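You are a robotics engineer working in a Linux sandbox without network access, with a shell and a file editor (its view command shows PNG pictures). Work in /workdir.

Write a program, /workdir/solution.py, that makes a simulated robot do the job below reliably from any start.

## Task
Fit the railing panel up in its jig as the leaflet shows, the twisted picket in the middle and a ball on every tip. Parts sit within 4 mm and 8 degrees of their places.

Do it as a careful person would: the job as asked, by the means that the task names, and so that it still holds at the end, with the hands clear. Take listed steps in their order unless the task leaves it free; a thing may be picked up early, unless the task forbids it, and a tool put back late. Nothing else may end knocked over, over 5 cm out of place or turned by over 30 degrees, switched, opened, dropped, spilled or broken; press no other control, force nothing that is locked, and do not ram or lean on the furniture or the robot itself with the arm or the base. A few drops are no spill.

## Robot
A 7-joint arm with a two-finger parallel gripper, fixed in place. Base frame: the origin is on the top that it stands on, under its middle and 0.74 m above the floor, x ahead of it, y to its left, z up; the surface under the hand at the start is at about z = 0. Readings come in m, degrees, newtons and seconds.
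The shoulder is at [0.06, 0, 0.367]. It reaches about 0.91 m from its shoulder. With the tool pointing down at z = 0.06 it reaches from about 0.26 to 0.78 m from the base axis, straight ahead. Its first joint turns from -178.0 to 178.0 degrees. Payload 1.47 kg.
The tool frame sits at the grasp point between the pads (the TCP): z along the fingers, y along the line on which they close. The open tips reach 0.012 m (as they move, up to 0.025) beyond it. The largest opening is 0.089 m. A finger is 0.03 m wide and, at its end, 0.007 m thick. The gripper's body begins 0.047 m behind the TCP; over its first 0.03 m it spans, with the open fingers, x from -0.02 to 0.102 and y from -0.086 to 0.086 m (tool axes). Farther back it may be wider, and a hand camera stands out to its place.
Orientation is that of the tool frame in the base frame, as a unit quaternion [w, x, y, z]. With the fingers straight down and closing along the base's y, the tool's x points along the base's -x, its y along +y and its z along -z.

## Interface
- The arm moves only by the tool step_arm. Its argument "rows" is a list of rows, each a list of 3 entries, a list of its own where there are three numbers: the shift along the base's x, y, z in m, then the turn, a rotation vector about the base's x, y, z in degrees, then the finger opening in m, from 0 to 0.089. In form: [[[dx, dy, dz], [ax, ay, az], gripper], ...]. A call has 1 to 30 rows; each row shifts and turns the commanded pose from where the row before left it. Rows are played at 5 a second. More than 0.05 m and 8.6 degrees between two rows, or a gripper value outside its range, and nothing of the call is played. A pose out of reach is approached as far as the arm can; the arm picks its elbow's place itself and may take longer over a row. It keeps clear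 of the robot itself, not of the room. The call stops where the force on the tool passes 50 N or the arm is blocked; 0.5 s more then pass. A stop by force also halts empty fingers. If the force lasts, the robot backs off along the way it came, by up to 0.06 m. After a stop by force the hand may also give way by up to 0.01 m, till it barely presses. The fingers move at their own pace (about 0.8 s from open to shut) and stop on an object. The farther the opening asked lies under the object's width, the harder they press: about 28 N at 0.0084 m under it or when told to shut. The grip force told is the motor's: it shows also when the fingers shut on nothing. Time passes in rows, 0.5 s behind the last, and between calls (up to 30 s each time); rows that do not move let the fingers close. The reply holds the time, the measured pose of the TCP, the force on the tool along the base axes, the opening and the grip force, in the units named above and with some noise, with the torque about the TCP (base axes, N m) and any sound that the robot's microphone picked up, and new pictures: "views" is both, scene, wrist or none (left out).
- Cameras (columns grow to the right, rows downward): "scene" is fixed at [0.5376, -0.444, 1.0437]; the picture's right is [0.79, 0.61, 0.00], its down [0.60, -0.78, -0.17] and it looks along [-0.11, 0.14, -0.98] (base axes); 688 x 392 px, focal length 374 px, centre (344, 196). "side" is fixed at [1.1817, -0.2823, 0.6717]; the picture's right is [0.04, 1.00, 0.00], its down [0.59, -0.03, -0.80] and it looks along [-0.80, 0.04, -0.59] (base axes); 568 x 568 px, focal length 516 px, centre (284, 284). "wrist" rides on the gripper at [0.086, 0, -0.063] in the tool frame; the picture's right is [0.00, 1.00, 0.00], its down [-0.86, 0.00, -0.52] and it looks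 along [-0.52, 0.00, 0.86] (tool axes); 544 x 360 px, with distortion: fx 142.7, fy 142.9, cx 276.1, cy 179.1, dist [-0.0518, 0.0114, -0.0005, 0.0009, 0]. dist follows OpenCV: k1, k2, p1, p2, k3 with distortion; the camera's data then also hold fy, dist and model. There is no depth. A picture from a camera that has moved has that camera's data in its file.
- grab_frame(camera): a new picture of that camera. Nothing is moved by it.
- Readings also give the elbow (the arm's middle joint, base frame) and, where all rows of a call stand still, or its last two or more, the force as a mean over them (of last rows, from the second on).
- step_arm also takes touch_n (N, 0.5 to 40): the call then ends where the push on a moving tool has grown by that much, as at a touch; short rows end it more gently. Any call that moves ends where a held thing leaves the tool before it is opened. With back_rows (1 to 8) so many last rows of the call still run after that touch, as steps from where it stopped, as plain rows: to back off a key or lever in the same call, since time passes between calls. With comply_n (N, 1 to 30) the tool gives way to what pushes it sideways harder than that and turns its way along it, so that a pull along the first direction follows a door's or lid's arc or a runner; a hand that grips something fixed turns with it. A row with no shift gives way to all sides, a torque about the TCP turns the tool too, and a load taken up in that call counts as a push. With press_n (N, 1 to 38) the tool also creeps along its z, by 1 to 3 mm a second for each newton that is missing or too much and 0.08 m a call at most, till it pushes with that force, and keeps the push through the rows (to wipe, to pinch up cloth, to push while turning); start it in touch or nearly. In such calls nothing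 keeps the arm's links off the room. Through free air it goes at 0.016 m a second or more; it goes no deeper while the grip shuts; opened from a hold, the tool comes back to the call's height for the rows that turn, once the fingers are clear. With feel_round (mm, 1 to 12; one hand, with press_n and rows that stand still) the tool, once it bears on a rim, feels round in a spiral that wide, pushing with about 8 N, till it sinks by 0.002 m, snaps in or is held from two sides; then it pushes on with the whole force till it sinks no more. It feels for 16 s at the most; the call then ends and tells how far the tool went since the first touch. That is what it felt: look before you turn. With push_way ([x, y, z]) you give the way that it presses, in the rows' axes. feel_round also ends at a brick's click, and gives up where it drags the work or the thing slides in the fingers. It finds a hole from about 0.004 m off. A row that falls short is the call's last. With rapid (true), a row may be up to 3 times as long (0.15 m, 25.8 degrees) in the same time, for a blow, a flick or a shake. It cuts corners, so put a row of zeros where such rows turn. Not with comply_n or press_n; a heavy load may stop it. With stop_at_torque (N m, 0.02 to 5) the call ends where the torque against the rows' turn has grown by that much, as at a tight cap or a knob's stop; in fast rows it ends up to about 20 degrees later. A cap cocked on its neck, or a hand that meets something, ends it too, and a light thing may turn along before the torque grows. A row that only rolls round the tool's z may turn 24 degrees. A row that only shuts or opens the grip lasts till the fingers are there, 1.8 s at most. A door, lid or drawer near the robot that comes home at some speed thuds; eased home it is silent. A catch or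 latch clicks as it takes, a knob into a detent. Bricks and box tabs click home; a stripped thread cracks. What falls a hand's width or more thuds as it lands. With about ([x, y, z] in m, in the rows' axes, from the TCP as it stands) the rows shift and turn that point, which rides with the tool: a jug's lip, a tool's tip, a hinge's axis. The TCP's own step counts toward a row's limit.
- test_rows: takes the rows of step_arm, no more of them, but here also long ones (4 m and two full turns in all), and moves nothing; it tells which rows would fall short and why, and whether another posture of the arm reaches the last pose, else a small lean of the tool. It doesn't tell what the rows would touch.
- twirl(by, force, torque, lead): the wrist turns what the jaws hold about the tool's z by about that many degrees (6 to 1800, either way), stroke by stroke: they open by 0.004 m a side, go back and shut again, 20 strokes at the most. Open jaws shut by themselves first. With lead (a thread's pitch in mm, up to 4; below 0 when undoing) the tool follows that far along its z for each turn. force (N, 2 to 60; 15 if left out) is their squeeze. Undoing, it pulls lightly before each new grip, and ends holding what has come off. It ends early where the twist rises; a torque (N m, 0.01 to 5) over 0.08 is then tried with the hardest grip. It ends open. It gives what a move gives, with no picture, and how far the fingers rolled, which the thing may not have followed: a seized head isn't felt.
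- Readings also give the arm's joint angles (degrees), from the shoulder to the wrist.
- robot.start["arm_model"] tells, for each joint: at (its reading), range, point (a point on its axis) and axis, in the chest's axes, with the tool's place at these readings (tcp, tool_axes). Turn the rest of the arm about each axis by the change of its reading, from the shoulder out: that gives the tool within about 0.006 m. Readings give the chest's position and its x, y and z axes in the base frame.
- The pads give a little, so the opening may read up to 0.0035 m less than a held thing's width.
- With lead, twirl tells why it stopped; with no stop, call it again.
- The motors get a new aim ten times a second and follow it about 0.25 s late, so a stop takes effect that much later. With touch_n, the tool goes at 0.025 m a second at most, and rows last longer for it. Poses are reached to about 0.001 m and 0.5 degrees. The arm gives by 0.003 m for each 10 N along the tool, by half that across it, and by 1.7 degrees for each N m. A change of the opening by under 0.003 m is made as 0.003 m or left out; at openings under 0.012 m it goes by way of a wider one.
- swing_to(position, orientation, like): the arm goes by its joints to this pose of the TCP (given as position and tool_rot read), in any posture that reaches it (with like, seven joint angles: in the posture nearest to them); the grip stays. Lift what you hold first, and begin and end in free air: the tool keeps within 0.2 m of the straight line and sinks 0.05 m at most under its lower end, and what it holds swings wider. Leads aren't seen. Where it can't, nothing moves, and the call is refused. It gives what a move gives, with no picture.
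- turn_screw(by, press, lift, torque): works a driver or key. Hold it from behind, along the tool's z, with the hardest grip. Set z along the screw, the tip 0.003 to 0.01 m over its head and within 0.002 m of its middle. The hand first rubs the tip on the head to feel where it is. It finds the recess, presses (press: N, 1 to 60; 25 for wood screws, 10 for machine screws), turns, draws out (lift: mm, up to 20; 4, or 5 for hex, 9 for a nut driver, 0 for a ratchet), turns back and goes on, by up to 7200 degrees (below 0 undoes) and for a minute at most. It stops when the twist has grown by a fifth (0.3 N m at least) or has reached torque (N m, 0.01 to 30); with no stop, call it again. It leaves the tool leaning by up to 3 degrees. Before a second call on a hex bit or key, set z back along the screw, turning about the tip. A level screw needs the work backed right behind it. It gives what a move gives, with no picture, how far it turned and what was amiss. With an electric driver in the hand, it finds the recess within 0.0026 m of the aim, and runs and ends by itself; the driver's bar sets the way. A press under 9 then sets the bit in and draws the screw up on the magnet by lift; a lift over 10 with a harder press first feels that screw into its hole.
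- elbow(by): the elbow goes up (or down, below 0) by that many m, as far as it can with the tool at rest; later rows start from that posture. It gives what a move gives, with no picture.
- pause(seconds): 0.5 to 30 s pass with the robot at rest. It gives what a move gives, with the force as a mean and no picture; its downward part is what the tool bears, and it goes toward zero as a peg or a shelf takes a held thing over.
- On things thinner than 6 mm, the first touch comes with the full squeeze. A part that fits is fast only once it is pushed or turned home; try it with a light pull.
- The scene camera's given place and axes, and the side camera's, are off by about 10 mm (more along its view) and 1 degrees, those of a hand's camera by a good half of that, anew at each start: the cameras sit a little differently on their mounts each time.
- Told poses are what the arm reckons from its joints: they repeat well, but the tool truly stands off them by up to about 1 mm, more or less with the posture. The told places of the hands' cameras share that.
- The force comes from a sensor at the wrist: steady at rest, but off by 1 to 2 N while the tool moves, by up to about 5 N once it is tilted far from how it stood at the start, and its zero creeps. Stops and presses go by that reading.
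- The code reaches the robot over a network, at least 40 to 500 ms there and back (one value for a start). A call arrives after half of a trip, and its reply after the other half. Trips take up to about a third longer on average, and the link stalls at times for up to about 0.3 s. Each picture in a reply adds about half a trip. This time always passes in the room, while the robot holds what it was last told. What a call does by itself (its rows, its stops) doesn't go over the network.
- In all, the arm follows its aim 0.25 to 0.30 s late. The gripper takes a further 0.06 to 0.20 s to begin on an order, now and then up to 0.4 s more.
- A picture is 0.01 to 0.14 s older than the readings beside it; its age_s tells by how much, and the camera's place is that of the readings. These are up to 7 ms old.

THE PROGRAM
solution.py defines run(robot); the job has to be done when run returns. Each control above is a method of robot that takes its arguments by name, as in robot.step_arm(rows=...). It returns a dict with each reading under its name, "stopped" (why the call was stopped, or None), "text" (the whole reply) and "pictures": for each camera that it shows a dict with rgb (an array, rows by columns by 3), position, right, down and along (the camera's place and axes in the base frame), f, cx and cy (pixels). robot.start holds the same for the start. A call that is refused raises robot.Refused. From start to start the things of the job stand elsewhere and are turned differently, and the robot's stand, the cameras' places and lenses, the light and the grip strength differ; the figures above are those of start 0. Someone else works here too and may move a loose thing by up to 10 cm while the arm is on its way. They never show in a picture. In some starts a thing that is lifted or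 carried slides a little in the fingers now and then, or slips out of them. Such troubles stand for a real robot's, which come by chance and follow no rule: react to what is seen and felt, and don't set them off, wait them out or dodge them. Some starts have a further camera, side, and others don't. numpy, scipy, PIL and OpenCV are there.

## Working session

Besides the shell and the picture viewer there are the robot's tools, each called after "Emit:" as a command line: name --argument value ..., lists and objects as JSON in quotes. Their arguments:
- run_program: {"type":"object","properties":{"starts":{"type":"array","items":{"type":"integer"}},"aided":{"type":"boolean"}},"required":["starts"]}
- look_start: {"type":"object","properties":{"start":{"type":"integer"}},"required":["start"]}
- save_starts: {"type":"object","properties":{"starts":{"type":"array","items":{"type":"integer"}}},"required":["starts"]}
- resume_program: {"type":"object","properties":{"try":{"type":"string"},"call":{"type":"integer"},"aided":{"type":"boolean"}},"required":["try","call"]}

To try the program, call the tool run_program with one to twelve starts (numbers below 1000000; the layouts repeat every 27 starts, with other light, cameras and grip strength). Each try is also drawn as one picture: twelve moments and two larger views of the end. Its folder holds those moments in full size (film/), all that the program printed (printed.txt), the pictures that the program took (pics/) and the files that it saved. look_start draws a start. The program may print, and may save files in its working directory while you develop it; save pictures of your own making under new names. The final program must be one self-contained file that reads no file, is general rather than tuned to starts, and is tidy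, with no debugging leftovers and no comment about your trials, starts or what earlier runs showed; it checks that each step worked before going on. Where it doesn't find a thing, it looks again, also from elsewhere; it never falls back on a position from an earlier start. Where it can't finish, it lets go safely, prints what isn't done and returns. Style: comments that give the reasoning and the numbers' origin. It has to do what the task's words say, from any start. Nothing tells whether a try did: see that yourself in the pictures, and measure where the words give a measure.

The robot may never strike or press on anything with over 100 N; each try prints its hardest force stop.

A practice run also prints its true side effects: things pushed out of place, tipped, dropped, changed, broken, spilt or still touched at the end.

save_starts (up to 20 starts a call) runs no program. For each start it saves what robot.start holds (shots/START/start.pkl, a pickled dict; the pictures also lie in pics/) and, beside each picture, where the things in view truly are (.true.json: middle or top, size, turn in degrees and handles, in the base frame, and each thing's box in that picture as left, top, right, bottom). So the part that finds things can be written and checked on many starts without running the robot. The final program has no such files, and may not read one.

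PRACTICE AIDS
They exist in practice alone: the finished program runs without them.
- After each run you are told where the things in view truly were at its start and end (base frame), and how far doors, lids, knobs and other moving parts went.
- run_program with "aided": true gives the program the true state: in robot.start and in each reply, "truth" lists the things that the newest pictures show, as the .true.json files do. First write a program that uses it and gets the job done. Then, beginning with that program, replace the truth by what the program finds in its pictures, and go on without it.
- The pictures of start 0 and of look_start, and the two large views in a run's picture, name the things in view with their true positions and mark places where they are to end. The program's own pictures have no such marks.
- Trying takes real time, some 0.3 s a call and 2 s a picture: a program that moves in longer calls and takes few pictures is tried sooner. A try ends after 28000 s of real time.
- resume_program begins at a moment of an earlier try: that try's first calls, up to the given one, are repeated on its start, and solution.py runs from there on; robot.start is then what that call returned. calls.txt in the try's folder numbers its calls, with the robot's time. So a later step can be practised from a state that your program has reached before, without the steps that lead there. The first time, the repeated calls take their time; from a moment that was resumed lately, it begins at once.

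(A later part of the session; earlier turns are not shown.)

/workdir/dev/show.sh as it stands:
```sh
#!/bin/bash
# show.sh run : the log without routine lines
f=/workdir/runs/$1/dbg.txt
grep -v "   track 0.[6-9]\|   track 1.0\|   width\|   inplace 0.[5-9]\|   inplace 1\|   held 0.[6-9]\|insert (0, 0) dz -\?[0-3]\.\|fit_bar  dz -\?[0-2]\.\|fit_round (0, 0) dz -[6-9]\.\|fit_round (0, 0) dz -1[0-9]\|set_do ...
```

Emit:
run_program --starts '[111,122,124,130,129,110]' --aided true

```text
start 111: the program ran to its end; ended at 1050 s after 517 calls; force stops 0; side effects: none; picture: runs/041_start111/film.png
truly, at the start (base frame, m): punched tube rail middle [0.386, -0.376, 0.01], turned -3.0 degrees; punched flat rail middle [0.346, -0.47, 0.011], turned -4.0 degrees; end post middle [0.17, -0.374, 0.098], turned 0.0 degrees; end post middle [0.17, -0.324, 0.098], turned 0.0 degrees; plain picket middle [0.17, -0.274, 0.094], turned 0.0 degrees; twisted picket middle [0.17, -0.224, 0.094], turned 0.0 degrees; plain picket middle [0.17, -0.174, 0.094], turned 0.0 degrees; cast picket shoe middle [0.572, -0.409, 0.012], turned 3.0 degrees; cast picket shoe middle [0.632, -0.461, 0.012], turned 8.0 degrees; large ball finial middle [0.674, -0.305, 0.026], turned 9.0 degrees; small ball finial middle [0.563, -0.113, 0.02], turned -14.0 degrees; small ball finial middle [0.752, -0.193, 0.02], turned 7.0 degrees; small ball finial middle [0.616, -0.169, 0.02], turned -17.0 degrees; large ball finial middle [0.747, -0.302, 0.026], turned 0.0 degrees
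truly, at the end (base frame, m): punched tube rail middle [0.43, -0.264, 0.018], turned 0.0 degrees; punched flat rail middle [0.43, -0.264, 0.172], turned 180.0 degrees; end post middle [0.3, -0.264, 0.098], turned 2.0 degrees; end post middle [0.56, -0.264, 0.098], turned 3.0 degrees; plain picket middle [0.495, -0.264, 0.098], turned 1.0 degrees; twisted picket middle [0.43, -0.264, 0.098], turned 2.0 degrees; plain picket middle [0.365, -0.264, 0.098], turned 2.0 degrees; cast picket shoe middle [0.495, -0.264, 0.04], turned -90.0 degrees; cast picket shoe middle [0.365, -0.264, 0.04], turned -89.0 degrees; large ball finial middle [0.56, -0.264, 0.202], turned -88.0 degrees; small ball finial middle [0.365, -0.264, 0.196], turned -88.0 degrees; small ball finial middle [0.495, -0.264, 0.196], turned -89.0 degrees; small ball finial middle [0.43, -0.264, 0.196], turned -88.0 degrees; large ball finial middle [0.3, -0.264, 0.202], turned -88.0 degrees
The panel is fitted up.

start 122: the program ran to its end; ended at 1314 s after 634 calls; force stops 0; side effects: none; picture: runs/041_start122/film.png
truly, at the start (base frame, m): punched tube rail middle [0.466, -0.395, 0.01], turned -6.0 degrees; punched flat rail middle [0.342, -0.471, 0.011], turned -4.0 degrees; end post middle [0.17, -0.374, 0.098], turned 0.0 degrees; end post middle [0.17, -0.324, 0.098], turned 0.0 degrees; plain picket middle [0.17, -0.274, 0.094], turned 0.0 degrees; twisted picket middle [0.17, -0.224, 0.094], turned 0.0 degrees; plain picket middle [0.17, -0.174, 0.094], turned 0.0 degrees; cast picket shoe middle [0.667, -0.395, 0.012], turned -30.0 degrees; cast picket shoe middle [0.799, -0.272, 0.012], turned 5.0 degrees; large ball finial middle [0.651, -0.302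, 0.026], turned 6.0 degrees; small ball finial middle [0.561, -0.114, 0.02], turned 13.0 degrees; small ball finial middle [0.63, -0.128, 0.02], turned 7.0 degrees; small ball finial middle [0.726, -0.206, 0.02], turned -31.0 degrees; large ball finial middle [0.735, -0.294, 0.026], turned -25.0 degrees
truly, at the end (base frame, m): punched tube rail middle [0.43, -0.264, 0.018], turned 0.0 degrees; punched flat rail middle [0.43, -0.264, 0.172], turned -180.0 degrees; end post middle [0.3, -0.264, 0.098], turned 3.0 degrees; end post middle [0.56, -0.264, 0.098], turned 3.0 degrees; plain picket middle [0.365, -0.264, 0.098], turned 3.0 degrees; twisted picket middle [0.43, -0.264, 0.098], turned 2.0 degrees; plain picket middle [0.495, -0.264, 0.098], turned -88.0 degrees; cast picket shoe middle [0.365, -0.264, 0.04], turned -89.0 degrees; cast picket shoe middle [0.494, -0.264, 0.04], turned 92.0 degrees; large ball finial middle [0.3, -0.265, 0.202], turned -87.0 degrees; small ball finial middle [0.365, -0.265, 0.196], turned -87.0 degrees; small ball finial middle [0.43, -0.264, 0.196], turned -88.0 degrees; small ball finial middle [0.495, -0.264, 0.196], turned -88.0 degrees; large ball finial middle [0.56, -0.264, 0.202], turned -87.0 degrees
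The panel is fitted up.

start 124: the program ran to its end; ended at 1271 s after 624 calls; force stops 0; side effects: none; picture: runs/041_start124/film.png
truly, at the start (base frame, m): punched tube rail middle [0.437, -0.366, 0.01], turned 5.0 degrees; punched flat rail middle [0.51, -0.473, 0.011], turned 8.0 degrees; end post middle [0.17, -0.374, 0.098], turned 0.0 degrees; end post middle [0.17, -0.324, 0.098], turned 0.0 degrees; plain picket middle [0.17, -0.274, 0.094], turned 0.0 degrees; twisted picket middle [0.17, -0.224, 0.094], turned 0.0 degrees; plain picket middle [0.17, -0.174, 0.094], turned 0.0 degrees; cast picket shoe middle [0.657, -0.263, 0.012], turned 28.0 degrees; cast picket shoe middle [0.729, -0.462, 0.012], turned 22.0 degrees; large ball finial middle [0.666, -0.326, 0.026], turned 2.0 degrees; small ball finial middle [0.586, -0.126, 0.02], turned 30.0 degrees; small ball finial middle [0.753, -0.129, 0.02], turned 19.0 degrees; small ball finial middle [0.634, -0.128, 0.02], turned -32.0 degrees; large ball finial middle [0.725, -0.318, 0.026], turned 32.0 degrees
truly, at the end (base frame, m): punched tube rail middle [0.43, -0.264, 0.018], turned 0.0 degrees; punched flat rail middle [0.43, -0.264, 0.172], turned -180.0 degrees; end post middle [0.3, -0.264, 0.098], turned 3.0 degrees; end post middle [0.56, -0.264, 0.098], turned 3.0 degrees; plain picket middle [0.495, -0.264, 0.098], turned 2.0 degrees; twisted picket middle [0.43, -0.264, 0.098], turned -88.0 degrees; plain picket middle [0.365, -0.264, 0.098], turned 2.0 degrees; cast picket shoe middle [0.365, -0.264, 0.04], turned 1.0 degrees; cast picket shoe middle [0.495, -0.264, 0.04], turned -90.0 degrees; large ball finial middle [0.3, -0.264, 0.202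], turned -87.0 degrees; small ball finial middle [0.365, -0.264, 0.196], turned -88.0 degrees; small ball finial middle [0.495, -0.264, 0.196], turned -88.0 degrees; small ball finial middle [0.43, -0.264, 0.196], turned -89.0 degrees; large ball finial middle [0.56, -0.264, 0.202], turned -89.0 degrees
The panel is fitted up.

start 130: the program ran to its end; ended at 888 s after 486 calls; force stops 0; side effects: none; picture: runs/041_start130/film.png
truly, at the start (base frame, m): punched tube rail middle [0.419, -0.347, 0.01], turned -5.0 degrees; punched flat rail middle [0.51, -0.445, 0.015], turned 1.0 degrees; end post middle [0.17, -0.374, 0.098], turned 0.0 degrees; end post middle [0.17, -0.324, 0.098], turned 0.0 degrees; plain picket middle [0.17, -0.274, 0.094], turned 0.0 degrees; twisted picket middle [0.17, -0.224, 0.094], turned 0.0 degrees; plain picket middle [0.17, -0.174, 0.094], turned 0.0 degrees; cast picket shoe middle [0.638, -0.386, 0.012], turned 38.0 degrees; cast picket shoe middle [0.759, -0.359, 0.012], turned 2.0 degrees; large ball finial middle [0.651, -0.308, 0.026], turned -26.0 degrees; small ball finial middle [0.562, -0.165, 0.02], turned -20.0 degrees; small ball finial middle [0.695, -0.224, 0.02], turned 4.0 degrees; small ball finial middle [0.606, -0.156, 0.02], turned 1.0 degrees; large ball finial middle [0.782, -0.269, 0.026], turned -17.0 degrees; leaflet middle [0.482, 0.003, 0.133], turned 3.0 degrees
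truly, at the end (base frame, m): punched tube rail middle [0.43, -0.264, 0.018], turned 0.0 degrees; punched flat rail middle [0.43, -0.264, 0.172], turned 0.0 degrees; end post middle [0.3, -0.264, 0.098], turned 3.0 degrees; end post middle [0.56, -0.264, 0.098], turned 3.0 degrees; plain picket middle [0.495, -0.264, 0.098], turned 2.0 degrees; twisted picket middle [0.43, -0.264, 0.098], turned 2.0 degrees; plain picket middle [0.365, -0.264, 0.098], turned 3.0 degrees; cast picket shoe middle [0.365, -0.264, 0.04], turned 1.0 degrees; cast picket shoe middle [0.495, -0.264, 0.04], turned -89.0 degrees; large ball finial middle [0.3, -0.264, 0.202], turned -87.0 degrees; small ball finial middle [0.365, -0.264, 0.196], turned -88.0 degrees; small ball finial middle [0.496, -0.264, 0.196], turned -88.0 degrees; small ball finial middle [0.43, -0.264, 0.196], turned -88.0 degrees; large ball finial middle [0.56, -0.264, 0.202], turned -88.0 degrees; leaflet middle [0.482, 0.003, 0.133], turned 3.0 degrees
The panel is fitted up.

start 129: the program ran to its end; ended at 1002 s after 502 calls; force stops 0; side effects: none; picture: runs/041_start129/film.png
truly, at the start (base frame, m): punched tube rail middle [0.423, -0.348, 0.01], turned -1.0 degrees; punched flat rail middle [0.429, -0.418, 0.016], turned -2.0 degrees; end post middle [0.17, -0.374, 0.098], turned 0.0 degrees; end post middle [0.17, -0.324, 0.098], turned 0.0 degrees; plain picket middle [0.17, -0.274, 0.094], turned 0.0 degrees; twisted picket middle [0.17, -0.224, 0.094], turned 0.0 degrees; plain picket middle [0.17, -0.174, 0.094], turned 0.0 degrees; cast picket shoe middle [0.659, -0.357, 0.012], turned -10.0 degrees; cast picket shoe middle [0.72, -0.484, 0.012], turned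 5.0 degrees; large ball finial middle [0.665, -0.302, 0.026], turned 17.0 degrees; small ball finial middle [0.558, -0.151, 0.02], turned -18.0 degrees; small ball finial middle [0.776, -0.234, 0.02], turned 13.0 degrees; small ball finial middle [0.72, -0.206, 0.02], turned 38.0 degrees; large ball finial middle [0.759, -0.307, 0.026], turned -17.0 degrees
truly, at the end (base frame, m): punched tube rail middle [0.43, -0.264, 0.018], turned 0.0 degrees; punched flat rail middle [0.43, -0.264, 0.172], turned 0.0 degrees; end post middle [0.3, -0.265, 0.098], turned 3.0 degrees; end post middle [0.56, -0.264, 0.098], turned 3.0 degrees; plain picket middle [0.495, -0.264, 0.098], turned 2.0 degrees; twisted picket middle [0.43, -0.264, 0.098], turned 3.0 degrees; plain picket middle [0.365, -0.264, 0.098], turned 3.0 degrees; cast picket shoe middle [0.365, -0.265, 0.04], turned -86.0 degrees; cast picket shoe middle [0.495, -0.264, 0.04], turned -89.0 degrees; large ball finial middle [0.561, -0.264, 0.202], turned -88.0 degrees; small ball finial middle [0.366, -0.265, 0.196], turned -88.0 degrees; small ball finial middle [0.496, -0.264, 0.196], turned -88.0 degrees; small ball finial middle [0.431, -0.265, 0.196], turned -87.0 degrees; large ball finial middle [0.301, -0.265, 0.202], turned -87.0 degrees
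The panel is fitted up.

start 110: the program ran to its end; ended at 1005 s after 522 calls; force stops 0; side effects: none; picture: runs/041_start110/film.png
truly, at the start (base frame, m): punched tube rail middle [0.435, -0.349, 0.01], turned 4.0 degrees; punched flat rail middle [0.465, -0.486, 0.004], turned -2.0 degrees; end post middle [0.17, -0.374, 0.098], turned 0.0 degrees; end post middle [0.17, -0.324, 0.098], turned 0.0 degrees; plain picket middle [0.17, -0.274, 0.094], turned 0.0 degrees; twisted picket middle [0.17, -0.224, 0.094], turned 0.0 degrees; plain picket middle [0.17, -0.174, 0.094], turned 0.0 degrees; cast picket shoe middle [0.636, -0.373, 0.012], turned 22.0 degrees; cast picket shoe middle [0.724, -0.399, 0.012], turned -6.0 degrees; large ball finial middle [0.587, -0.172, 0.026], turned -11.0 degrees; small ball finial middle [0.652, -0.165, 0.02], turned 7.0 degrees; small ball finial middle [0.769, -0.282, 0.02], turned 24.0 degrees; small ball finial middle [0.704, -0.251, 0.02], turned -1.0 degrees; large ball finial middle [0.698, -0.315, 0.026], turned -15.0 degrees; leaflet middle [0.509, -0.005, 0.133], turned 0.0 degrees
truly, at the end (base frame, m): punched tube rail middle [0.43, -0.264, 0.018], turned 0.0 degrees; punched flat rail middle [0.43, -0.264, 0.172], turned 0.0 degrees; end post middle [0.3, -0.264, 0.098], turned 3.0 degrees; end post middle [0.56, -0.264, 0.098], turned 3.0 degrees; plain picket middle [0.495, -0.264, 0.098], turned 2.0 degrees; twisted picket middle [0.43, -0.264, 0.098], turned 2.0 degrees; plain picket middle [0.365, -0.264, 0.098], turned 2.0 degrees; cast picket shoe middle [0.365, -0.264, 0.04], turned -89.0 degrees; cast picket shoe middle [0.495, -0.264, 0.04], turned -90.0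 degrees; large ball finial middle [0.3, -0.264, 0.202], turned -88.0 degrees; small ball finial middle [0.43, -0.264, 0.196], turned -88.0 degrees; small ball finial middle [0.365, -0.264, 0.196], turned -88.0 degrees; small ball finial middle [0.495, -0.264, 0.196], turned -88.0 degrees; large ball finial middle [0.56, -0.264, 0.202], turned -87.0 degrees; leaflet middle [0.509, -0.005, 0.133], turned 0.0 degrees
The panel is fitted up.
```

```bash
cd /workdir; ls; ls runs | tail -15; wc -l dev/src/*.py solution.py; cat dev/mk.sh; cat dev/s.sh
```

```text
__pycache__
dev
pics
runs
shots
solution.py
start0
v
038_start79
038_start80
039_start101
039_start102
039_start103
039_start83
039_start95
039_start97
040_start103
041_start110
041_start111
041_start122
041_start124
041_start129
041_start130
    75 dev/src/10_head.py
   151 dev/src/15_parts.py
   164 dev/src/20_arm.py
   343 dev/src/30_vision.py
   316 dev/src/35_find.py
   258 dev/src/38_room.py
   561 dev/src/40_job.py
  1974 solution.py
  3842 total
#!/bin/bash
cd /workdir; cat dev/src/*.py $@ > solution.py; python3 -m pyflakes solution.py 2>/dev/null; python3 -c "import ast;ast.parse(open('solution.py').read())"; wc -l solution.py
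#!/bin/bash
/workdir/dev/show.sh $1 ${3:-170} | grep -v "fit_round (0, 0) dz -[4-6][0-9]\|track 0.[45]\|NOT IN PLACE\|heard: thud" | uniq | head -${2:-40}
```

```bash
cd /workdir; for r in runs/041_*; do echo "== $r"; cat $r/printed.txt | tail -8; tail -1 $r/calls.txt | cut -c1-150; done
```

```text
== runs/041_start110
The panel is fitted up.
522 1005.1 s step_arm
== runs/041_start111
The panel is fitted up.
517 1049.6 s step_arm
== runs/041_start122
The panel is fitted up.
634 1314.0 s step_arm
== runs/041_start124
The panel is fitted up.
624 1270.8 s step_arm
== runs/041_start129
The panel is fitted up.
502 1001.6 s step_arm
== runs/041_start130
The panel is fitted up.
486 888.3 s step_arm
```

```bash
cd /workdir; cat dev/src/10_head.py dev/src/15_parts.py dev/src/20_arm.py
```

```text
"""Fit up the railing panel in its jig, in the order of the leaflet."""

from collections import Counter, namedtuple
from functools import cached_property, lru_cache
from itertools import cycle, product

import cv2
import numpy as np
from scipy.ndimage import gaussian_filter1d
from scipy.optimize import least_squares
from scipy.spatial.transform import Rotation

MM = 0.001
EX, EY, EZ = np.eye(3)


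def unit(v):
    return v / np.linalg.norm(v, axis=-1, keepdims=True)


def turn(axis, degrees):
    return Rotation.from_rotvec(np.radians(degrees) * np.asarray(axis, float)).as_matrix()


def rotvec(R):
    """The rotation vector of a matrix, in degrees."""
    return Rotation.from_matrix(R).as_rotvec(degrees=True)


def heading(v):
    return np.degrees(np.arctan2(v[1], v[0]))


def wrap(angle, period=360.0):
    return (angle + period / 2) % period - period / 2


class Pose:
    """A rigid placement: a rotation R, then a shift p."""

    def __init__(self, p=(0, 0, 0), R=np.eye(3)):
        self.p, self.R = np.array(p, float), np.array(R, float)

    def __matmul__(self, other):
        return Pose(self.p + self.R @ other.p, self.R @ other.R)

    def __call__(self, points):
        return self.p + np.asarray(points, float) @ self.R.T

    def inv(self):
        return Pose(-self.p @ self.R, self.R.T)

    def moved(self, shift):
        return Pose(self.p + shift, self.R)

    def at(self, z):
        return Pose([self.p[0], self.p[1], z], self.R)


def hand(yaw, lean=0.0):
    """Tool axes for fingers that point down, with the camera facing the heading `yaw`.

    A positive lean swings the finger tips towards the camera's side, which raises the camera.
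    """
    return turn(EZ, yaw) @ turn(EY, lean) @ np.diag([-1.0, 1.0, -1.0])


class Mishap(Exception):
    """A step did not work out; the caller looks again and decides how to go on."""


class Misjudged(Mishap):
    """A closer look has changed the plan. Nothing has been touched."""


# --------------------------------------------------------------------------------------------
# The parts. Sizes in mm, measured in close pictures and by the grip.
# --------------------------------------------------------------------------------------------

Solid = namedtuple("Solid", "shape middle half")  # shape: box, rod (along z), ball or hole


class Kind:
    """A sort of part: its colour, its width between the jaws and the solids that make it up."""

    def __init__(self, name, colour, width, solids):
        self.name, self.colour, self.width, self.solids = name, colour, width, solids


def solid(shape, half_x, half_y, bottom, top, x=0.0):
    return Solid(shape, np.array([x, 0, (bottom + top) / 2]) * MM,
                 np.array([half_x, half_y, (top - bottom) / 2]) * MM)


def rail_kind(name, width, height):
    holes = [solid("hole", 6, 6, height / 2 - 2, height / 2, x=65 * i) for i in range(-2, 3)]
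    return Kind(name, "steel", width * MM,
                [solid("box", 150, width / 2, -height / 2, height / 2)] + holes)


def bar_kind(name, width, *waist):
    # Both ends taper from 12 to 7 mm square over their last 4 mm.
    return Kind(name, "iron", width * MM,
                [solid("box", 6, 6, -86, 86), solid("box", 3.5, 3.5, -90, 90), *waist])


def ball_kind(name, colour, radius, centre):
    return Kind(name, colour, 2 * radius * MM,
                [solid("ball", radius, radius, centre - radius, centre + radius),
                 solid("rod", 12, 12, 0, 12), solid("rod", 8.5, 8.5, 12, 20)])


# Rails lie along their x and bars along their z, both about their middles.
# Shoes and balls have their origin in the middle of the face that they stand on.
JIG = Kind("jig", "blue", 0.08, [solid("box", 180, 40, 0, 8)])
TUBE = rail_kind("tube rail", 30, 20)
FLAT = rail_kind("flat rail", 25, 8)
POST = bar_kind("end post", 20, solid("box", 10, 10, -70, 70))
PLAIN = bar_kind("plain picket", 12)
TWISTED = bar_kind("twisted picket", 16, solid("rod", 7.5, 7.5, -58, 58))
SHOE = Kind("shoe", "black", 0.029, [solid("rod", 10, 10, 0, 23),
                                     solid("rod", 14.5, 14.5, 1, 9.5), solid("rod", 11.5, 11.5, 13, 21)])
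LARGE = ball_kind("large ball", "silver", 18, 34)
SMALL = ball_kind("small ball", "gold", 12, 29)
RAILS, BARS, FITTINGS = (TUBE, FLAT), (POST, PLAIN, TWISTED), (SHOE, LARGE, SMALL)


def alike(kind):
    """The two sorts of picket are sought as one."""
    return PLAIN if kind is TWISTED else kind


PITCH = 65 * MM  # from hole to hole
# Heights over the table in the finished panel.
JIG_TOP, TUBE_TOP, SHOULDER, FLAT_TOP, TIP = 0.008, 0.028, 0.168, 0.176, 0.188


def surface(part):
    """Points that span a solid, at most about 15 mm apart."""
    if part.shape in ("box", "hole"):
        points = list(product(*(np.linspace(-1, 1, 2 + int(h / 0.008)) for h in part.half)))
    else:
        levels = np.linspace(-1, 1, 9 if part.shape == "ball" else 2)
        radii = np.sqrt(1 - levels ** 2) if part.shape == "ball" else np.ones(2)
        points = [turn(EZ, angle) @ [r, 0, z] for r, z in zip(radii, levels) for angle in range(0, 360, 30)]
    return part.middle + part.half * np.array(points)


SURFACES = {kind.name: [surface(part) for part in kind.solids] for kind in (JIG, *RAILS, *BARS, *FITTINGS)}


class Thing:
    """A part at a pose, with how well (0 to 1) the pictures bore that out."""

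    def __init__(self, kind, pose, score=1.0):
        self.kind, self.pose, self.score = kind, pose, score

    @property
    def middle(self):
        return self.pose(self.kind.solids[0].middle)

    @property
    def points(self):
        return self.pose(np.vstack(SURFACES[self.kind.name]))

    @property
    def bulk(self):
        """The middle of the box round it."""
        return (self.points.min(0) + self.points.max(0)) / 2

    @property
    def upright(self):
        """Within 15 degrees of the way it is fitted; the jaws square up that much."""
        return self.pose.R[2, 2] > 0.966

    @property
    def on_end(self):
        return abs(self.axis[2]) > 0.8

    @property
    def on_edge(self):
        return self.kind in RAILS and abs(self.pose.R[2, 1]) > 0.8

    @property
    def axis(self):
        """The direction of its length."""
        return self.pose.R[:, 0 if self.kind in RAILS else 2]

    def line(self, count):
        """Points from end to end of a rail or bar."""
        return self.middle + np.linspace(-1, 1, count)[:, None] * max(self.kind.solids[0].half) * self.axis

    def distance(self, point):
        return np.linalg.norm(self.points - point, axis=1).min()

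    def meets(self, point):
        """Whether the point lies within 4 mm of the box round its first solid."""
        _, middle, half = self.kind.solids[0]
        return np.all(np.abs(self.pose.inv()(point) - middle) < half + 0.004)


def resting(kind, spot, R):
    """A part with those axes that rests on a level face, the middle of its first solid over that spot."""
    pose = Pose(spot - R @ kind.solids[0].middle, R)
    return Thing(kind, pose.moved((spot[2] - Thing(kind, pose).points[:, 2].min()) * EZ))


def laid_along(kind, middle, axis, roll=0):
    """A rail or bar along that line, rolled from level by so many degrees, but not sunk into the table."""
    across = unit(np.cross(EZ, axis))
    R = np.column_stack([axis, across, np.cross(axis, across)]) @ turn(EX, roll) @ turn(EY, 90 * (kind in BARS))
    return Thing(kind, Pose(middle - min(Thing(kind, Pose(middle, R)).points[:, 2].min(), 0) * EZ, R))


def lying(kind, direction):
    """Axes of a shoe or ball on its side, its foot towards that heading."""
    # The large ball's sphere is 6 mm thicker than its collar, 34 mm along, which raises it by 10 degrees.
    # A shoe rests on its flange alone, or 12 degrees farther over with its head down too.
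    return turn(EZ, direction) @ turn(EY, {LARGE: -80, SMALL: -90, SHOE: -96}[kind])


def rests(kind):
    """The ways a shoe or ball can rest: standing, on its side or, a shoe only, on its head."""
    return [np.eye(3), *(lying(kind, direction) for direction in range(0, 360, 45))] + [turn(EX, 180)] * (kind is SHOE)


# --------------------------------------------------------------------------------------------
# Moving
# --------------------------------------------------------------------------------------------

def tip_reach(opening):
    """How far the finger tips lie beyond the TCP: 24.5 mm shut, 12 mm wide open."""
    return 0.0245 - 1.58 * opening ** 2


def between(start, goal, step, pace):
    """Poses from start to goal, both included, at most `step` m and `pace` degrees apart."""
    shift, spin = goal.p - start.p, rotvec(goal.R @ start.R.T)
    count = int(np.ceil(max(np.linalg.norm(shift) / step, np.linalg.norm(spin) / pace, 1e-6)))
    return [Pose(start.p + t * shift, turn(spin, t) @ start.R) for t in np.linspace(0, 1, count + 1)]


class Arm:
    """Moves in absolute poses: short ways by rows, long ways by the joints.

    Over long rows the robot lets its elbow drift sideways, as far as the wall. So the posture at the
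    end of every long move is worked out here, with the elbow up.
    """

    # How firmly each joint is kept at its first guess: the third turns the elbow, the fifth the forearm.
    STIFFNESS = np.array([0, 0, 2e-3, 0, 1e-4, 0, 0])

    def __init__(self, robot):
        self.robot = robot
        self.read(robot.start)
        self.aim = self.first_pose = self.pose
        self.opening = min(self.width, 0.089)
        model = robot.start["arm_model"]
        self.joints = list(zip(np.add(robot.start["chest position"], model["point"]),
                               unit(np.array(model["axis"])), model["at"]))
        self.least, self.most = np.array(model["range"]).T
        # The elbow is straight at 23 degrees; 34 leave 3 mm of reach. Bent farther than this, elbow and
        # wrist bring the hand close to the arm. Near the last joint's stop, rows swing the elbow out.
        self.least[3:], self.most[3:] = (34, -130, -65, -170), (168, 130, 150, 170)

    def read(self, reply):
        w, x, y, z = reply["tool_rot"]
        self.reply = reply
        self.pose = Pose(reply["position"], Rotation.from_quat([x, y, z, w]).as_matrix())
        self.angles, self.width = np.array(reply["joint angles"]), reply["grip_width"]

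    @property
    def holds(self):
        """The jaws have stopped well short of the opening asked."""
        return self.width > self.opening + 0.003

    def chain(self, postures):
        """For rows of joint angles: a point on each joint's axis, those axes, the TCP and the tool's axes."""
        p, R, points, axes = np.zeros((len(postures), 3)), np.eye(3), [], []
        for (point, axis, first), angles in zip(self.joints, postures.T):
            points.append(p + R @ point)
            R = R @ turn(axis, angles[:, None] - first)
            axes.append(R @ axis)
            p = points[-1] - R @ point
        return np.stack(points, 1), np.stack(axes, 1), p + R @ self.first_pose.p, R @ self.first_pose.R

    def postures(self, poses, like=None):
        """Joint angles for each pose, near `like` or else with the elbow up. Out of reach, the elbow is straight."""
        tcp, tool = np.array([pose.p for pose in poses]), np.array([pose.R for pose in poses])
        if like is None:  # Face the wrist, 0.27 m behind the TCP, and bend as for work on the table.
            azimuth = heading((tcp - 0.27 * tool[:, :, 2]).T)
            like = np.tile([0.0, 20, 0, 110, 0, 45, 0], (len(poses), 1))
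            like[:, 0], like[:, 6] = azimuth, wrap(azimuth - heading(tool[:, :, 1].T) - 90)
        angles = np.broadcast_to(like, (len(poses), 7)).copy()
        for _ in range(25):  # Damped Newton steps, in which 0.3 m count as much as a radian.
            points, axes, p, R = self.chain(angles)
            slopes = np.dstack([np.cross(axes, p[:, None] - points) / 0.3, axes])
            miss = np.hstack([np.degrees(tcp - p) / 0.3, rotvec(tool @ R.transpose(0, 2, 1))])
            step = np.linalg.solve(slopes @ slopes.transpose(0, 2, 1) + np.diag(self.STIFFNESS + 1e-3),
                                   slopes @ miss[..., None] - (self.STIFFNESS * (angles - like))[..., None])[..., 0]
            angles += step / np.maximum(np.abs(step).max(1, keepdims=True) / 20, 1)
            angles[:, 3] = np.maximum(angles[:, 3], 25)
            if np.abs(step).max() < 0.3:
                break
        angles[np.abs(miss).max(1) > 1, 3] = 23
        angles[:, 6] = wrap(angles[:, 6])
        return angles

    def leeway(self, postures):
        """How many degrees each posture is from the nearest end of a joint's range."""
        return np.minimum(postures - self.least, self.most - postures).min(1)

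    def drawn_in(self, pose, like=None):
        """The pose, moved towards the base as far as it takes to be well within reach."""
        poses = [pose.moved(-k * unit(pose.p * [1, 1, 0])) for k in np.arange(0, 0.2, 0.004)]
        return poses[np.argmax(self.postures(poses, like)[:, 3] > self.least[3] + 7)]

    def go(self, *goals, step=0.035, pace=8.0, rest=0, views="none", **options):
        """Pass through the poses, then stand for `rest` rows. Returns why it stopped, or None."""
        rows = []
        for goal in goals:
            poses, self.aim = between(self.aim, goal, step, pace), goal
            rows += [[(b.p - a.p).tolist(), rotvec(b.R @ a.R.T).tolist(), self.opening]
                     for a, b in zip(poses, poses[1:])]
        rows += [[[0, 0, 0], [0, 0, 0], self.opening]] * rest
        while rows:
            batch, rows = rows[:30], rows[30:]
            self.read(self.robot.step_arm(rows=batch, views="none" if rows else views, **options))
            stopped = self.reply["stopped"] or next((key for key in self.reply if "out of reach" in key), None)
            if stopped:
                self.aim = self.pose
                return stopped
        return None

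    def travel(self, *goals, **options):
        """A move through free air: any stop is a mishap."""
        stopped = self.go(*goals, **options)
        if stopped:
            raise Mishap(stopped)

    def rise(self, z, **options):
        """Go up to that height, and in towards the base if the reach calls for it."""
        self.travel(self.drawn_in(self.aim.at(max(z, self.aim.p[2])), self.angles), **options)

    def swing(self, goal, posture=None, stride=45):
        """Go by the joints, all in step; in strides, so that the robot has no other way to choose."""
        posture = self.postures([goal])[0] if posture is None else posture
        way = np.linspace(self.angles, posture, 2 + int(np.abs(posture - self.angles)[:6].max() / stride))[1:]
        for pose, like in zip([*map(Pose, *self.chain(way)[2:])][:-1] + [goal], way):
            x, y, z, w = Rotation.from_matrix(pose.R).as_quat()
            try:
                self.read(self.robot.swing_to(position=pose.p.tolist(), orientation=[w, x, y, z], like=like.tolist()))
            except self.robot.Refused as refusal:
                raise Mishap(refusal) from None
            self.aim = self.pose if self.reply["stopped"] else pose
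            if self.reply["stopped"]:
                raise Mishap(self.reply["stopped"])

    def follow(self, poses):
        """Go by the joints through poses that lie close together."""
        for pose in poses:
            self.swing(pose, self.postures([pose], self.angles)[0])

    def settle(self, goal):
        """Reach a pose closely: the joints stick by up to 1 mm, so aim off by what is missing."""
        self.travel(goal, rest=2)
        for _ in range(3):
            miss, skew = (goal.p - self.pose.p) * [1, 1, 0], goal.R @ self.pose.R.T
            if np.linalg.norm(miss) < 0.5 * MM and np.linalg.norm(rotvec(skew)) < 0.4:
                break
            self.travel(Pose(self.aim.p + miss, skew @ self.aim.R), rest=2)

    def feel(self, shift, force, step=2 * MM, **options):
        """Shift the tool until it meets that force. Returns True if it did."""
        return bool(self.go(self.aim.moved(shift), step=step, touch_n=force, **options))

    def twist(self, point, degrees):
        """Turn about the vertical through a point of the tool, pushing down with 3 N. Returns True if it jams."""
        rows = [[[0, 0, 0], [0, 0, 2 * int(np.sign(degrees))], self.opening]] * int(abs(degrees) / 2)
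        jam = {"stop_at_torque": 0.06} if degrees > 0 else {}
        self.read(self.robot.step_arm(rows=rows, about=(self.pose.R @ point * [1, 1, 0]).tolist(),
                                      press_n=3, push_way=[0, 0, -1], **jam))
        self.aim = self.pose
        return bool(self.reply["stopped"])

    def jaws(self, opening, **options):
        self.opening = float(np.clip(opening, 0, 0.089))
        self.go(rest=4, **options)
```

```bash
cd /workdir; cat dev/src/30_vision.py
```

```text
# --------------------------------------------------------------------------------------------
# Seeing
# --------------------------------------------------------------------------------------------

def ramp(x, zero, one):
    return np.clip((x - zero) / (one - zero), 0, 1)


def blur(image, sigma):
    return cv2.GaussianBlur(image.astype(np.float32), (0, 0), sigma)


def sample(image, uv, how=cv2.INTER_LINEAR):
    """The image at pixel places given as an array of rows by columns by 2."""
    return cv2.remap(image, uv.astype(np.float32), None, how)


def told_pose(picture):
    axes = np.array([picture["right"], picture["down"], picture["along"]]).T
    return Pose(picture["position"], Rotation.from_matrix(axes).as_matrix())


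class Picture:
    """A picture of any camera, taken at its word."""

    def __init__(self, picture):
        self.data = picture
        self.rgb = blur(picture["rgb"], 0.6)
        self.clear = np.ones(self.rgb.shape[:2], np.float32)

    @property
    def camera(self):
        return told_pose(self.data)

    def pixels(self, points):
        """Points in the camera's frame to pixels."""
        data = self.data
        k1, k2, p1, p2, _ = data.get("dist", [0] * 5)
        depth = np.maximum(points[..., 2], 1e-3)
        x, y = np.clip(points[..., 0] / depth, -3, 3), np.clip(points[..., 1] / depth, -3, 3)
        r2 = x * x + y * y
        k = 1 + k1 * r2 + k2 * r2 * r2
        x, y = x * k + 2 * p1 * x * y + p2 * (r2 + 2 * x * x), y * k + p1 * (r2 + 2 * y * y) + 2 * p2 * x * y
        return np.stack([data["f"] * x + data["cx"], data.get("fy", data["f"]) * y + data["cy"]], -1)

    def project(self, points):
        return self.pixels(self.camera.inv()(points))


class Eye:
    """What is known about the hand's camera: where it sits, and the colour it gives the wood."""

    def __init__(self, tool, picture):
        self.told = self.mount = tool.inv() @ told_pose(picture)
        self.wood = None


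class View(Picture):
    """A picture of the hand's camera."""

    def __init__(self, eye, picture, position, opening):
        super().__init__(picture)
        self.eye = eye
        # The camera's axes are told with one more digit than the tool's.
        self.tool = Pose(position, told_pose(picture).R @ eye.told.R.T)
        # The lens smears beyond 55 degrees off its axis, and the hand hides the foot of the picture.
        self.clear[:5] = self.clear[305:] = self.clear[:, :85] = self.clear[:, 467:] = 0
        inner, tip = opening / 2, tip_reach(opening)
        for side in (-1, 1):
            for box in (((-0.015, 0.015), (inner + 0.001, inner + 0.011), (-0.03, tip)),
                        ((-0.016, 0.016), (inner + 0.003, inner + 0.018), (-0.04, tip - 0.018)),
                        ((-0.016, 0.016), (inner * 0.6 + 0.007, inner + 0.03), (-0.07, tip - 0.042))):
                corners = np.array(list(product(*box))) * [1, side, 1]
                uv = self.pixels(eye.mount.inv()(corners))
                cv2.fillConvexPoly(self.clear, cv2.convexHull(uv.round().astype(np.int32)), 0)

    @property
    def camera(self):
        return self.tool @ self.eye.mount

    def shows(self, point):
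        return sample(self.clear, self.project(point)[None, None])[0, 0] > 0.99

    def clear_of(self, things):
        """The clear pixels, less those that the things cover."""
        clear = self.clear.copy()
        for thing in things:
            for points in SURFACES[thing.kind.name]:
                cv2.fillConvexPoly(clear, cv2.convexHull(self.project(thing.pose(points)).round().astype(np.int32)), 0)
        return cv2.erode(clear, np.ones((3, 3)))

    @cached_property
    def contrast(self):
        """Brightness and tint against the wood's. Shadows leave no mark in the tint."""
        q = self.rgb / self.eye.wood
        return np.dstack([q.mean(2), 1.5 * (q[..., 2] - q[..., 0])]).astype(np.float32)

    @cached_property
    def colours(self):
        """For each colour, how much each pixel looks like it (0 to 1).

        The hue, log(blue / red) against the wood's, hardly changes with the lighting: gold -0.8,
        brown racks -0.15, wood 0, floor, paper and silver 0.4, steel 0.6 and the jig 1.4.
        """
        q = self.rgb / self.eye.wood
        hue = np.log((q[..., 2] + 0.03) / (q[..., 0] + 0.03))
        light = q[..., 1]
        # The hand shades the table, so brightness is taken against that of the wood nearby.
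        wooden = (np.abs(hue) < 0.1) & (light > 0.4)
        light = light * (blur(wooden, 12) + 0.02) / (blur(wooden * light, 12) + 0.02)
        black = ramp(light, 0.55, 0.4) * ramp(hue, -0.3, -0.1) * ramp(hue, 1.0, 0.8)
        grey = ramp(hue, 0.1, 0.25) * ramp(hue, 1.1, 0.9)
        # The racks differ from the table more in log(green / red): by -0.08, against 0.02 for its grain.
        brown = ramp(np.log((q[..., 1] + 0.03) / (q[..., 0] + 0.03)), -0.035, -0.06)
        colours = {
            "wood": ramp(np.abs(hue), 0.17, 0.1) * ramp(light, 0.5, 0.65) * (1 - brown),
            "gold": ramp(hue, -0.2, -0.45),
            "silver": ramp(hue, 0.05, 0.2) * ramp(hue, 1.1, 0.9) * ramp(light, 0.3, 0.5),
            "steel": ramp(hue, 0.2, 0.45) * ramp(hue, 1.1, 0.9) * ramp(light, 1.1, 0.9),
            "iron": np.maximum(ramp(light, 0.8, 0.6) * ramp(hue, -0.14, -0.04) * ramp(hue, 1.0, 0.8),
                               grey * ramp(light, 1.2, 1.0)),
            "black": black,
            "blue": ramp(hue, 0.5, 1.0),
        }
        colours = {name: image.astype(np.float32) for name, image in colours.items()}
        # Where the jig's blue fades into the wood, a thin line has the hue of silver.
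        colours["silver"] = cv2.morphologyEx(colours["silver"], cv2.MORPH_OPEN, np.ones((3, 3)))
        # The twist's bright glints lie between its dark flanks.
        closed = cv2.morphologyEx(colours["iron"], cv2.MORPH_CLOSE, np.ones((7, 7)))
        colours["iron"] = np.maximum(colours["iron"], closed * grey.astype(np.float32))
        return colours


def outline(part, eye):
    """Points along the outline of one solid as seen from `eye`, with their tangents."""
    shape, middle, half = part
    eye = eye - middle
    lines = []

    def straight(centre, axis):
        count = max(2, min(25, int(half[axis] / 0.002)))
        along = np.linspace(-1, 1, count) * (half[axis] - min(0.002, 0.6 * half[axis]))
        lines.append((centre + along[:, None] * np.eye(3)[axis], np.tile(np.eye(3)[axis], (count, 1))))

    angles = np.linspace(0, 2 * np.pi, 36, endpoint=False)[:, None]
    if shape == "ball":
        towards, k = unit(eye), half[0] / np.linalg.norm(eye)
        a = unit(np.cross(towards, [0.1, 0.2, 1]))
        b = np.cross(towards, a)
        ring = a * np.cos(angles) + b * np.sin(angles)
        lines.append((half[0] * (k * towards + np.sqrt(1 - k * k) * ring), np.cross(towards, ring)))
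    elif shape == "rod":
        ring = EX * np.cos(angles) + EY * np.sin(angles)
        facing = ring @ eye > half[0]
        for end in (-1, 1):
            rim = ring[facing != (end * eye[2] > half[2])]
            lines.append((half[0] * rim + end * half[2] * EZ, np.cross(EZ, rim)))
            if facing.any():
                aside = end * np.degrees(np.arccos(half[0] / np.hypot(*eye[:2])))
                straight(half[0] * turn(EZ, heading(eye) + aside) @ EX, 2)
    else:
        for axis, first, second in product(range(3), (-1, 1), (-1, 1)):
            corner = np.roll([0, first, second], axis)
            faces_seen = np.sum(corner * eye > half)
            if (corner[2] == 1 and eye[2] > 0) if shape == "hole" else faces_seen == 1:
                straight(corner * half, axis)
    if not lines:
        return np.zeros((0, 3)), np.zeros((0, 3))
    return middle + np.vstack([p for p, _ in lines]), np.vstack([t for _, t in lines])


def in_line(part, eye, points):
    """Which of the sight lines from `eye` through the points meet the solid."""
    start, way = (eye - part.middle) / part.half, (points - eye) / part.half + 1e-12
    near, far = np.zeros(len(points)), np.full(len(points), np.inf)
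    round_axes = {"rod": 2, "ball": 3}.get(part.shape, 0)
    if round_axes:
        s, w = start[:round_axes], way[:, :round_axes]
        a, b = np.sum(w * w, 1), w @ s
        root = np.sqrt(np.maximum(b * b - a * (s @ s - 1), 0))
        near, far = np.maximum(near, (-b - root) / a), (-b + root) / a
    for axis in range(round_axes, 3):
        t = (np.array([[-1], [1]]) - start[axis]) / way[:, axis]
        near, far = np.maximum(near, t.min(0)), np.minimum(far, t.max(0))
    return near < far


def silhouette(view, kind, seen, others=()):
    """The part's outline in a view: points in its own frame, pixels and outward normals.

    `seen` is its pose in the camera's frame. Stretches in line with other things are left out.
    """
    eye = seen.inv().p
    found = []
    for part in kind.solids:
        points, tangents = outline(part, eye)
        uv = view.pixels(seen(points))
        along = unit(view.pixels(seen(points + 1e-4 * tangents)) - uv + 1e-9)
        normals = along[:, ::-1] * [-1, 1]
        outward = np.sign(np.sum((uv - view.pixels(seen(part.middle))) * normals, 1) + 1e-9)
        normals *= outward[:, None] * (-1 if part.shape == "hole" else 1)
        keep = seen(points)[:, 2] > 0.02
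        for other in kind.solids:
            if other is not part and "hole" not in (other.shape, part.shape):
                keep &= ~in_line(other, eye, points)
        found.append(np.hstack([points, uv, normals])[keep])
    found = np.vstack(found)
    for thing in others:
        camera = thing.pose.inv() @ view.camera
        for other in thing.kind.solids:
            found = found[~in_line(other, camera.p, (camera @ seen)(found[:, :3]))]
    if len(found):
        found = found[sample(view.clear, (found[:, 3:5] + 2 * found[:, 5:])[None])[0] > 0.99]
    return found[:, :3], found[:, 3:5], found[:, 5:]


def edges(view, colour, uv, normals, reach):
    """Search along each normal for the step from that colour to another: offsets and weights."""
    steps = np.arange(-reach - 2, reach + 2.01, 0.5)
    at = uv[:, None] + steps[:, None] * normals[:, None]
    along = normals[:, None, ::-1] * [-1, 1]
    # Silver is about as bright as the wood, so there the step in colour counts as well.
    image = np.dstack([view.contrast, 0.25 * view.colours[colour]]) if colour == "silver" else view.contrast
    profile = sum(sample(image, at + k * along, cv2.INTER_CUBIC) for k in (-1, 0, 1)) / 3
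    slope = np.linalg.norm(gaussian_filter1d(profile, 1.0, axis=1, order=1), axis=2) * 2
    # Shiny parts mirror the wood at their rim, so the inside is judged 2 and 4 px in.
    inside = np.maximum(*(sample(view.colours[colour], at - k * normals[:, None]) for k in (2, 4)))
    change = np.clip(inside - sample(view.colours[colour], at + 2 * normals[:, None]), 0, 1)[:, 4:-4]
    before, here, after = slope[:, 3:-5], slope[:, 4:-4], slope[:, 5:-3]
    steps = steps[4:-4]
    # 0.08 per pixel is the slope of a clear edge; the wood's grain gives about 0.02.
    weight = np.minimum(here / 0.08, 1) * (0.15 + 0.85 * change) * ((here >= before) & (here > after))
    pick = np.arange(len(uv)), np.argmax(weight * np.sqrt(here) * np.exp(-(steps / reach) ** 2), 1)
    bend = np.minimum(before[pick] - 2 * here[pick] + after[pick], -1e-9)
    offsets = steps[pick[1]] + 0.5 * np.clip(0.5 * (before[pick] - after[pick]) / bend, -1, 1)
    return offsets, weight[pick]


def adjust(views, kind, place, spread, reaches, others=()):
    """Fit parameters so that a part's outline meets the edges in the views.

    place(x, view) is the part's pose in that camera's frame; spread[i] is how far x[i] is expected
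    to lie from 0. Returns x and the share of the outline that has a fitting edge within a pixel.
    """
    spread = np.asarray(spread, float)
    free = np.flatnonzero(spread)
    x, swell, support = np.zeros(len(spread)), 0.0, 0.0
    for reach in reaches:
        rows, agreed = [], []
        for view in views:
            points, uv, normals = silhouette(view, kind, place(x, view), others)
            if len(points) < 4:
                continue
            offsets, weights = edges(view, kind.colour, uv, normals, reach)
            slopes = [np.sum((view.pixels(place(x + 0.01 * spread * (np.arange(len(x)) == i), view)(points))
                              - uv) * normals, 1) / 0.01 for i in free]
            # A last unknown: blur shrinks a small round thing by up to a pixel, which would read as distance.
            slopes.append(np.full(len(points), float(kind in FITTINGS)))
            agreed.append((np.abs(offsets - swell) < 1) * np.minimum(2 * weights, 1))
            # Neighbours along an edge err together: a view counts as 20 readings good to 0.3 px.
            rows.append(np.column_stack(slopes + [offsets, weights * min(1, 20 / len(points)) / 0.3 ** 2]))
        if not rows:
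            break
        rows = np.vstack(rows)
        J, offsets, weights = rows[:, :-2], rows[:, -2], rows[:, -1]
        step, so_far = np.zeros(len(free) + 1), np.append(x[free] / spread[free], 0)
        for scale in np.linspace(reach, max(0.5, reach / 4), 6):
            w = weights / (1 + ((offsets - J @ step) / scale) ** 2)
            step = np.linalg.solve(J.T @ (w[:, None] * J) + np.eye(len(step)), J.T @ (w * offsets) - so_far)
        x[free] += step[:-1] * spread[free]
        swell = step[-1]
        # A glimpse of a few points proves nothing.
        support = sum(map(np.sum, agreed)) / max(sum(map(len, agreed)), 30)
    return x, support


def nudge(pose, x, pivot):
    """Shift a pose by x[:3] mm and turn it by x[3:] degrees, in the axes of `pivot` and about it."""
    return pivot @ Pose(x[:3] * MM, turn(x[3:6], 1)) @ pivot.inv() @ pose


def refine(views, thing, spread, reaches=(5, 3, 2, 1.5, 1.5), pivot=None, others=()):
    """A thing that stands still, fitted to views. By default it turns about its origin, in base axes."""
    pivot = pivot or Pose(thing.pose.p)
    x, support = adjust(views, thing.kind, lambda x, view: view.camera.inv() @ nudge(thing.pose, x, pivot),
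                        spread, reaches, others)
    return Thing(thing.kind, nudge(thing.pose, x, pivot), support)


def refine_held(view, held, spread):
    """The same for a thing in the hand, its pose in the tool's frame. It moves in its own axes, about the TCP."""
    pivot = Pose(R=held.pose.R)
    x, support = adjust([view], held.kind, lambda x, view: view.eye.mount.inv() @ nudge(held.pose, x, pivot),
                        spread, (4, 3, 2, 1.5, 1.5))
    return Thing(held.kind, nudge(held.pose, x, pivot), support)


def calibrate(views, jig):
    """Find the camera's true mount together with the jig, from views with the hand turned many ways.

    The told mount is off by some 6 mm and 0.6 degrees, far more than the holes forgive.
    """
    eye = views[0].eye

    def poses(x):
        return nudge(eye.mount, x[:6], Pose(eye.mount.p)), nudge(jig, x[6:], Pose(jig.p))

    def place(x, view):
        mount, plate = poses(x)
        return (view.tool @ mount).inv() @ plate

    x, support = adjust(views, JIG, place, [8, 8, 8, 1, 1, 1, 20, 20, 1, 0, 0, 3],
                        (20, 14, 10, 6, 4, 3, 2, 1.5, 1.5))
    eye.mount, jig = poses(x)
    return jig, support


def blue_plates(picture):
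    """Blue patches on the table within reach, the most jig-like first: (misfit, pose)."""
    cell = 3 * MM
    line = np.arange(-0.9, 0.9, cell)
    grid = np.dstack([*np.meshgrid(line, line), np.full((len(line),) * 2, JIG_TOP)])
    blue = ((picture.rgb[..., 2] > 1.4 * picture.rgb[..., 0] + 4) * picture.clear).astype(np.float32)
    mask = (sample(blue, picture.project(grid)) > 0.5).astype(np.uint8)
    found = []
    for contour in cv2.findContours(mask, cv2.RETR_EXTERNAL, cv2.CHAIN_APPROX_NONE)[0]:
        centre, sides, angle = cv2.minAreaRect(contour)
        centre, (width, length) = line[0] + cell * np.array(centre), np.sort(sides) * cell
        if width > 0.04 and length > 0.1 and 0.25 < np.hypot(*centre) < 0.8:
            # The plate's x is its long side, taken to point away from the robot.
            yaw = heading(centre) + wrap(angle + 90 * (sides[1] > sides[0]) - heading(centre), 180)
            found.append((abs(length - 0.36) + 4 * abs(width - 0.08), Pose([*centre, 0], turn(EZ, yaw))))
    return sorted(found, key=lambda item: item[0])


def wood_colour(view, jig):
    """The median of the warm pixels round the jig."""
    around = np.dstack([*np.meshgrid(np.linspace(-0.25, 0.25, 50), np.linspace(-0.12, 0.12, 30)),
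                        np.zeros((30, 50))])
    rgb = sample(view.rgb, view.project(jig(around))).reshape(-1, 3)
    return np.median(rgb[rgb[:, 2] < 0.8 * rgb[:, 0]], 0)
```

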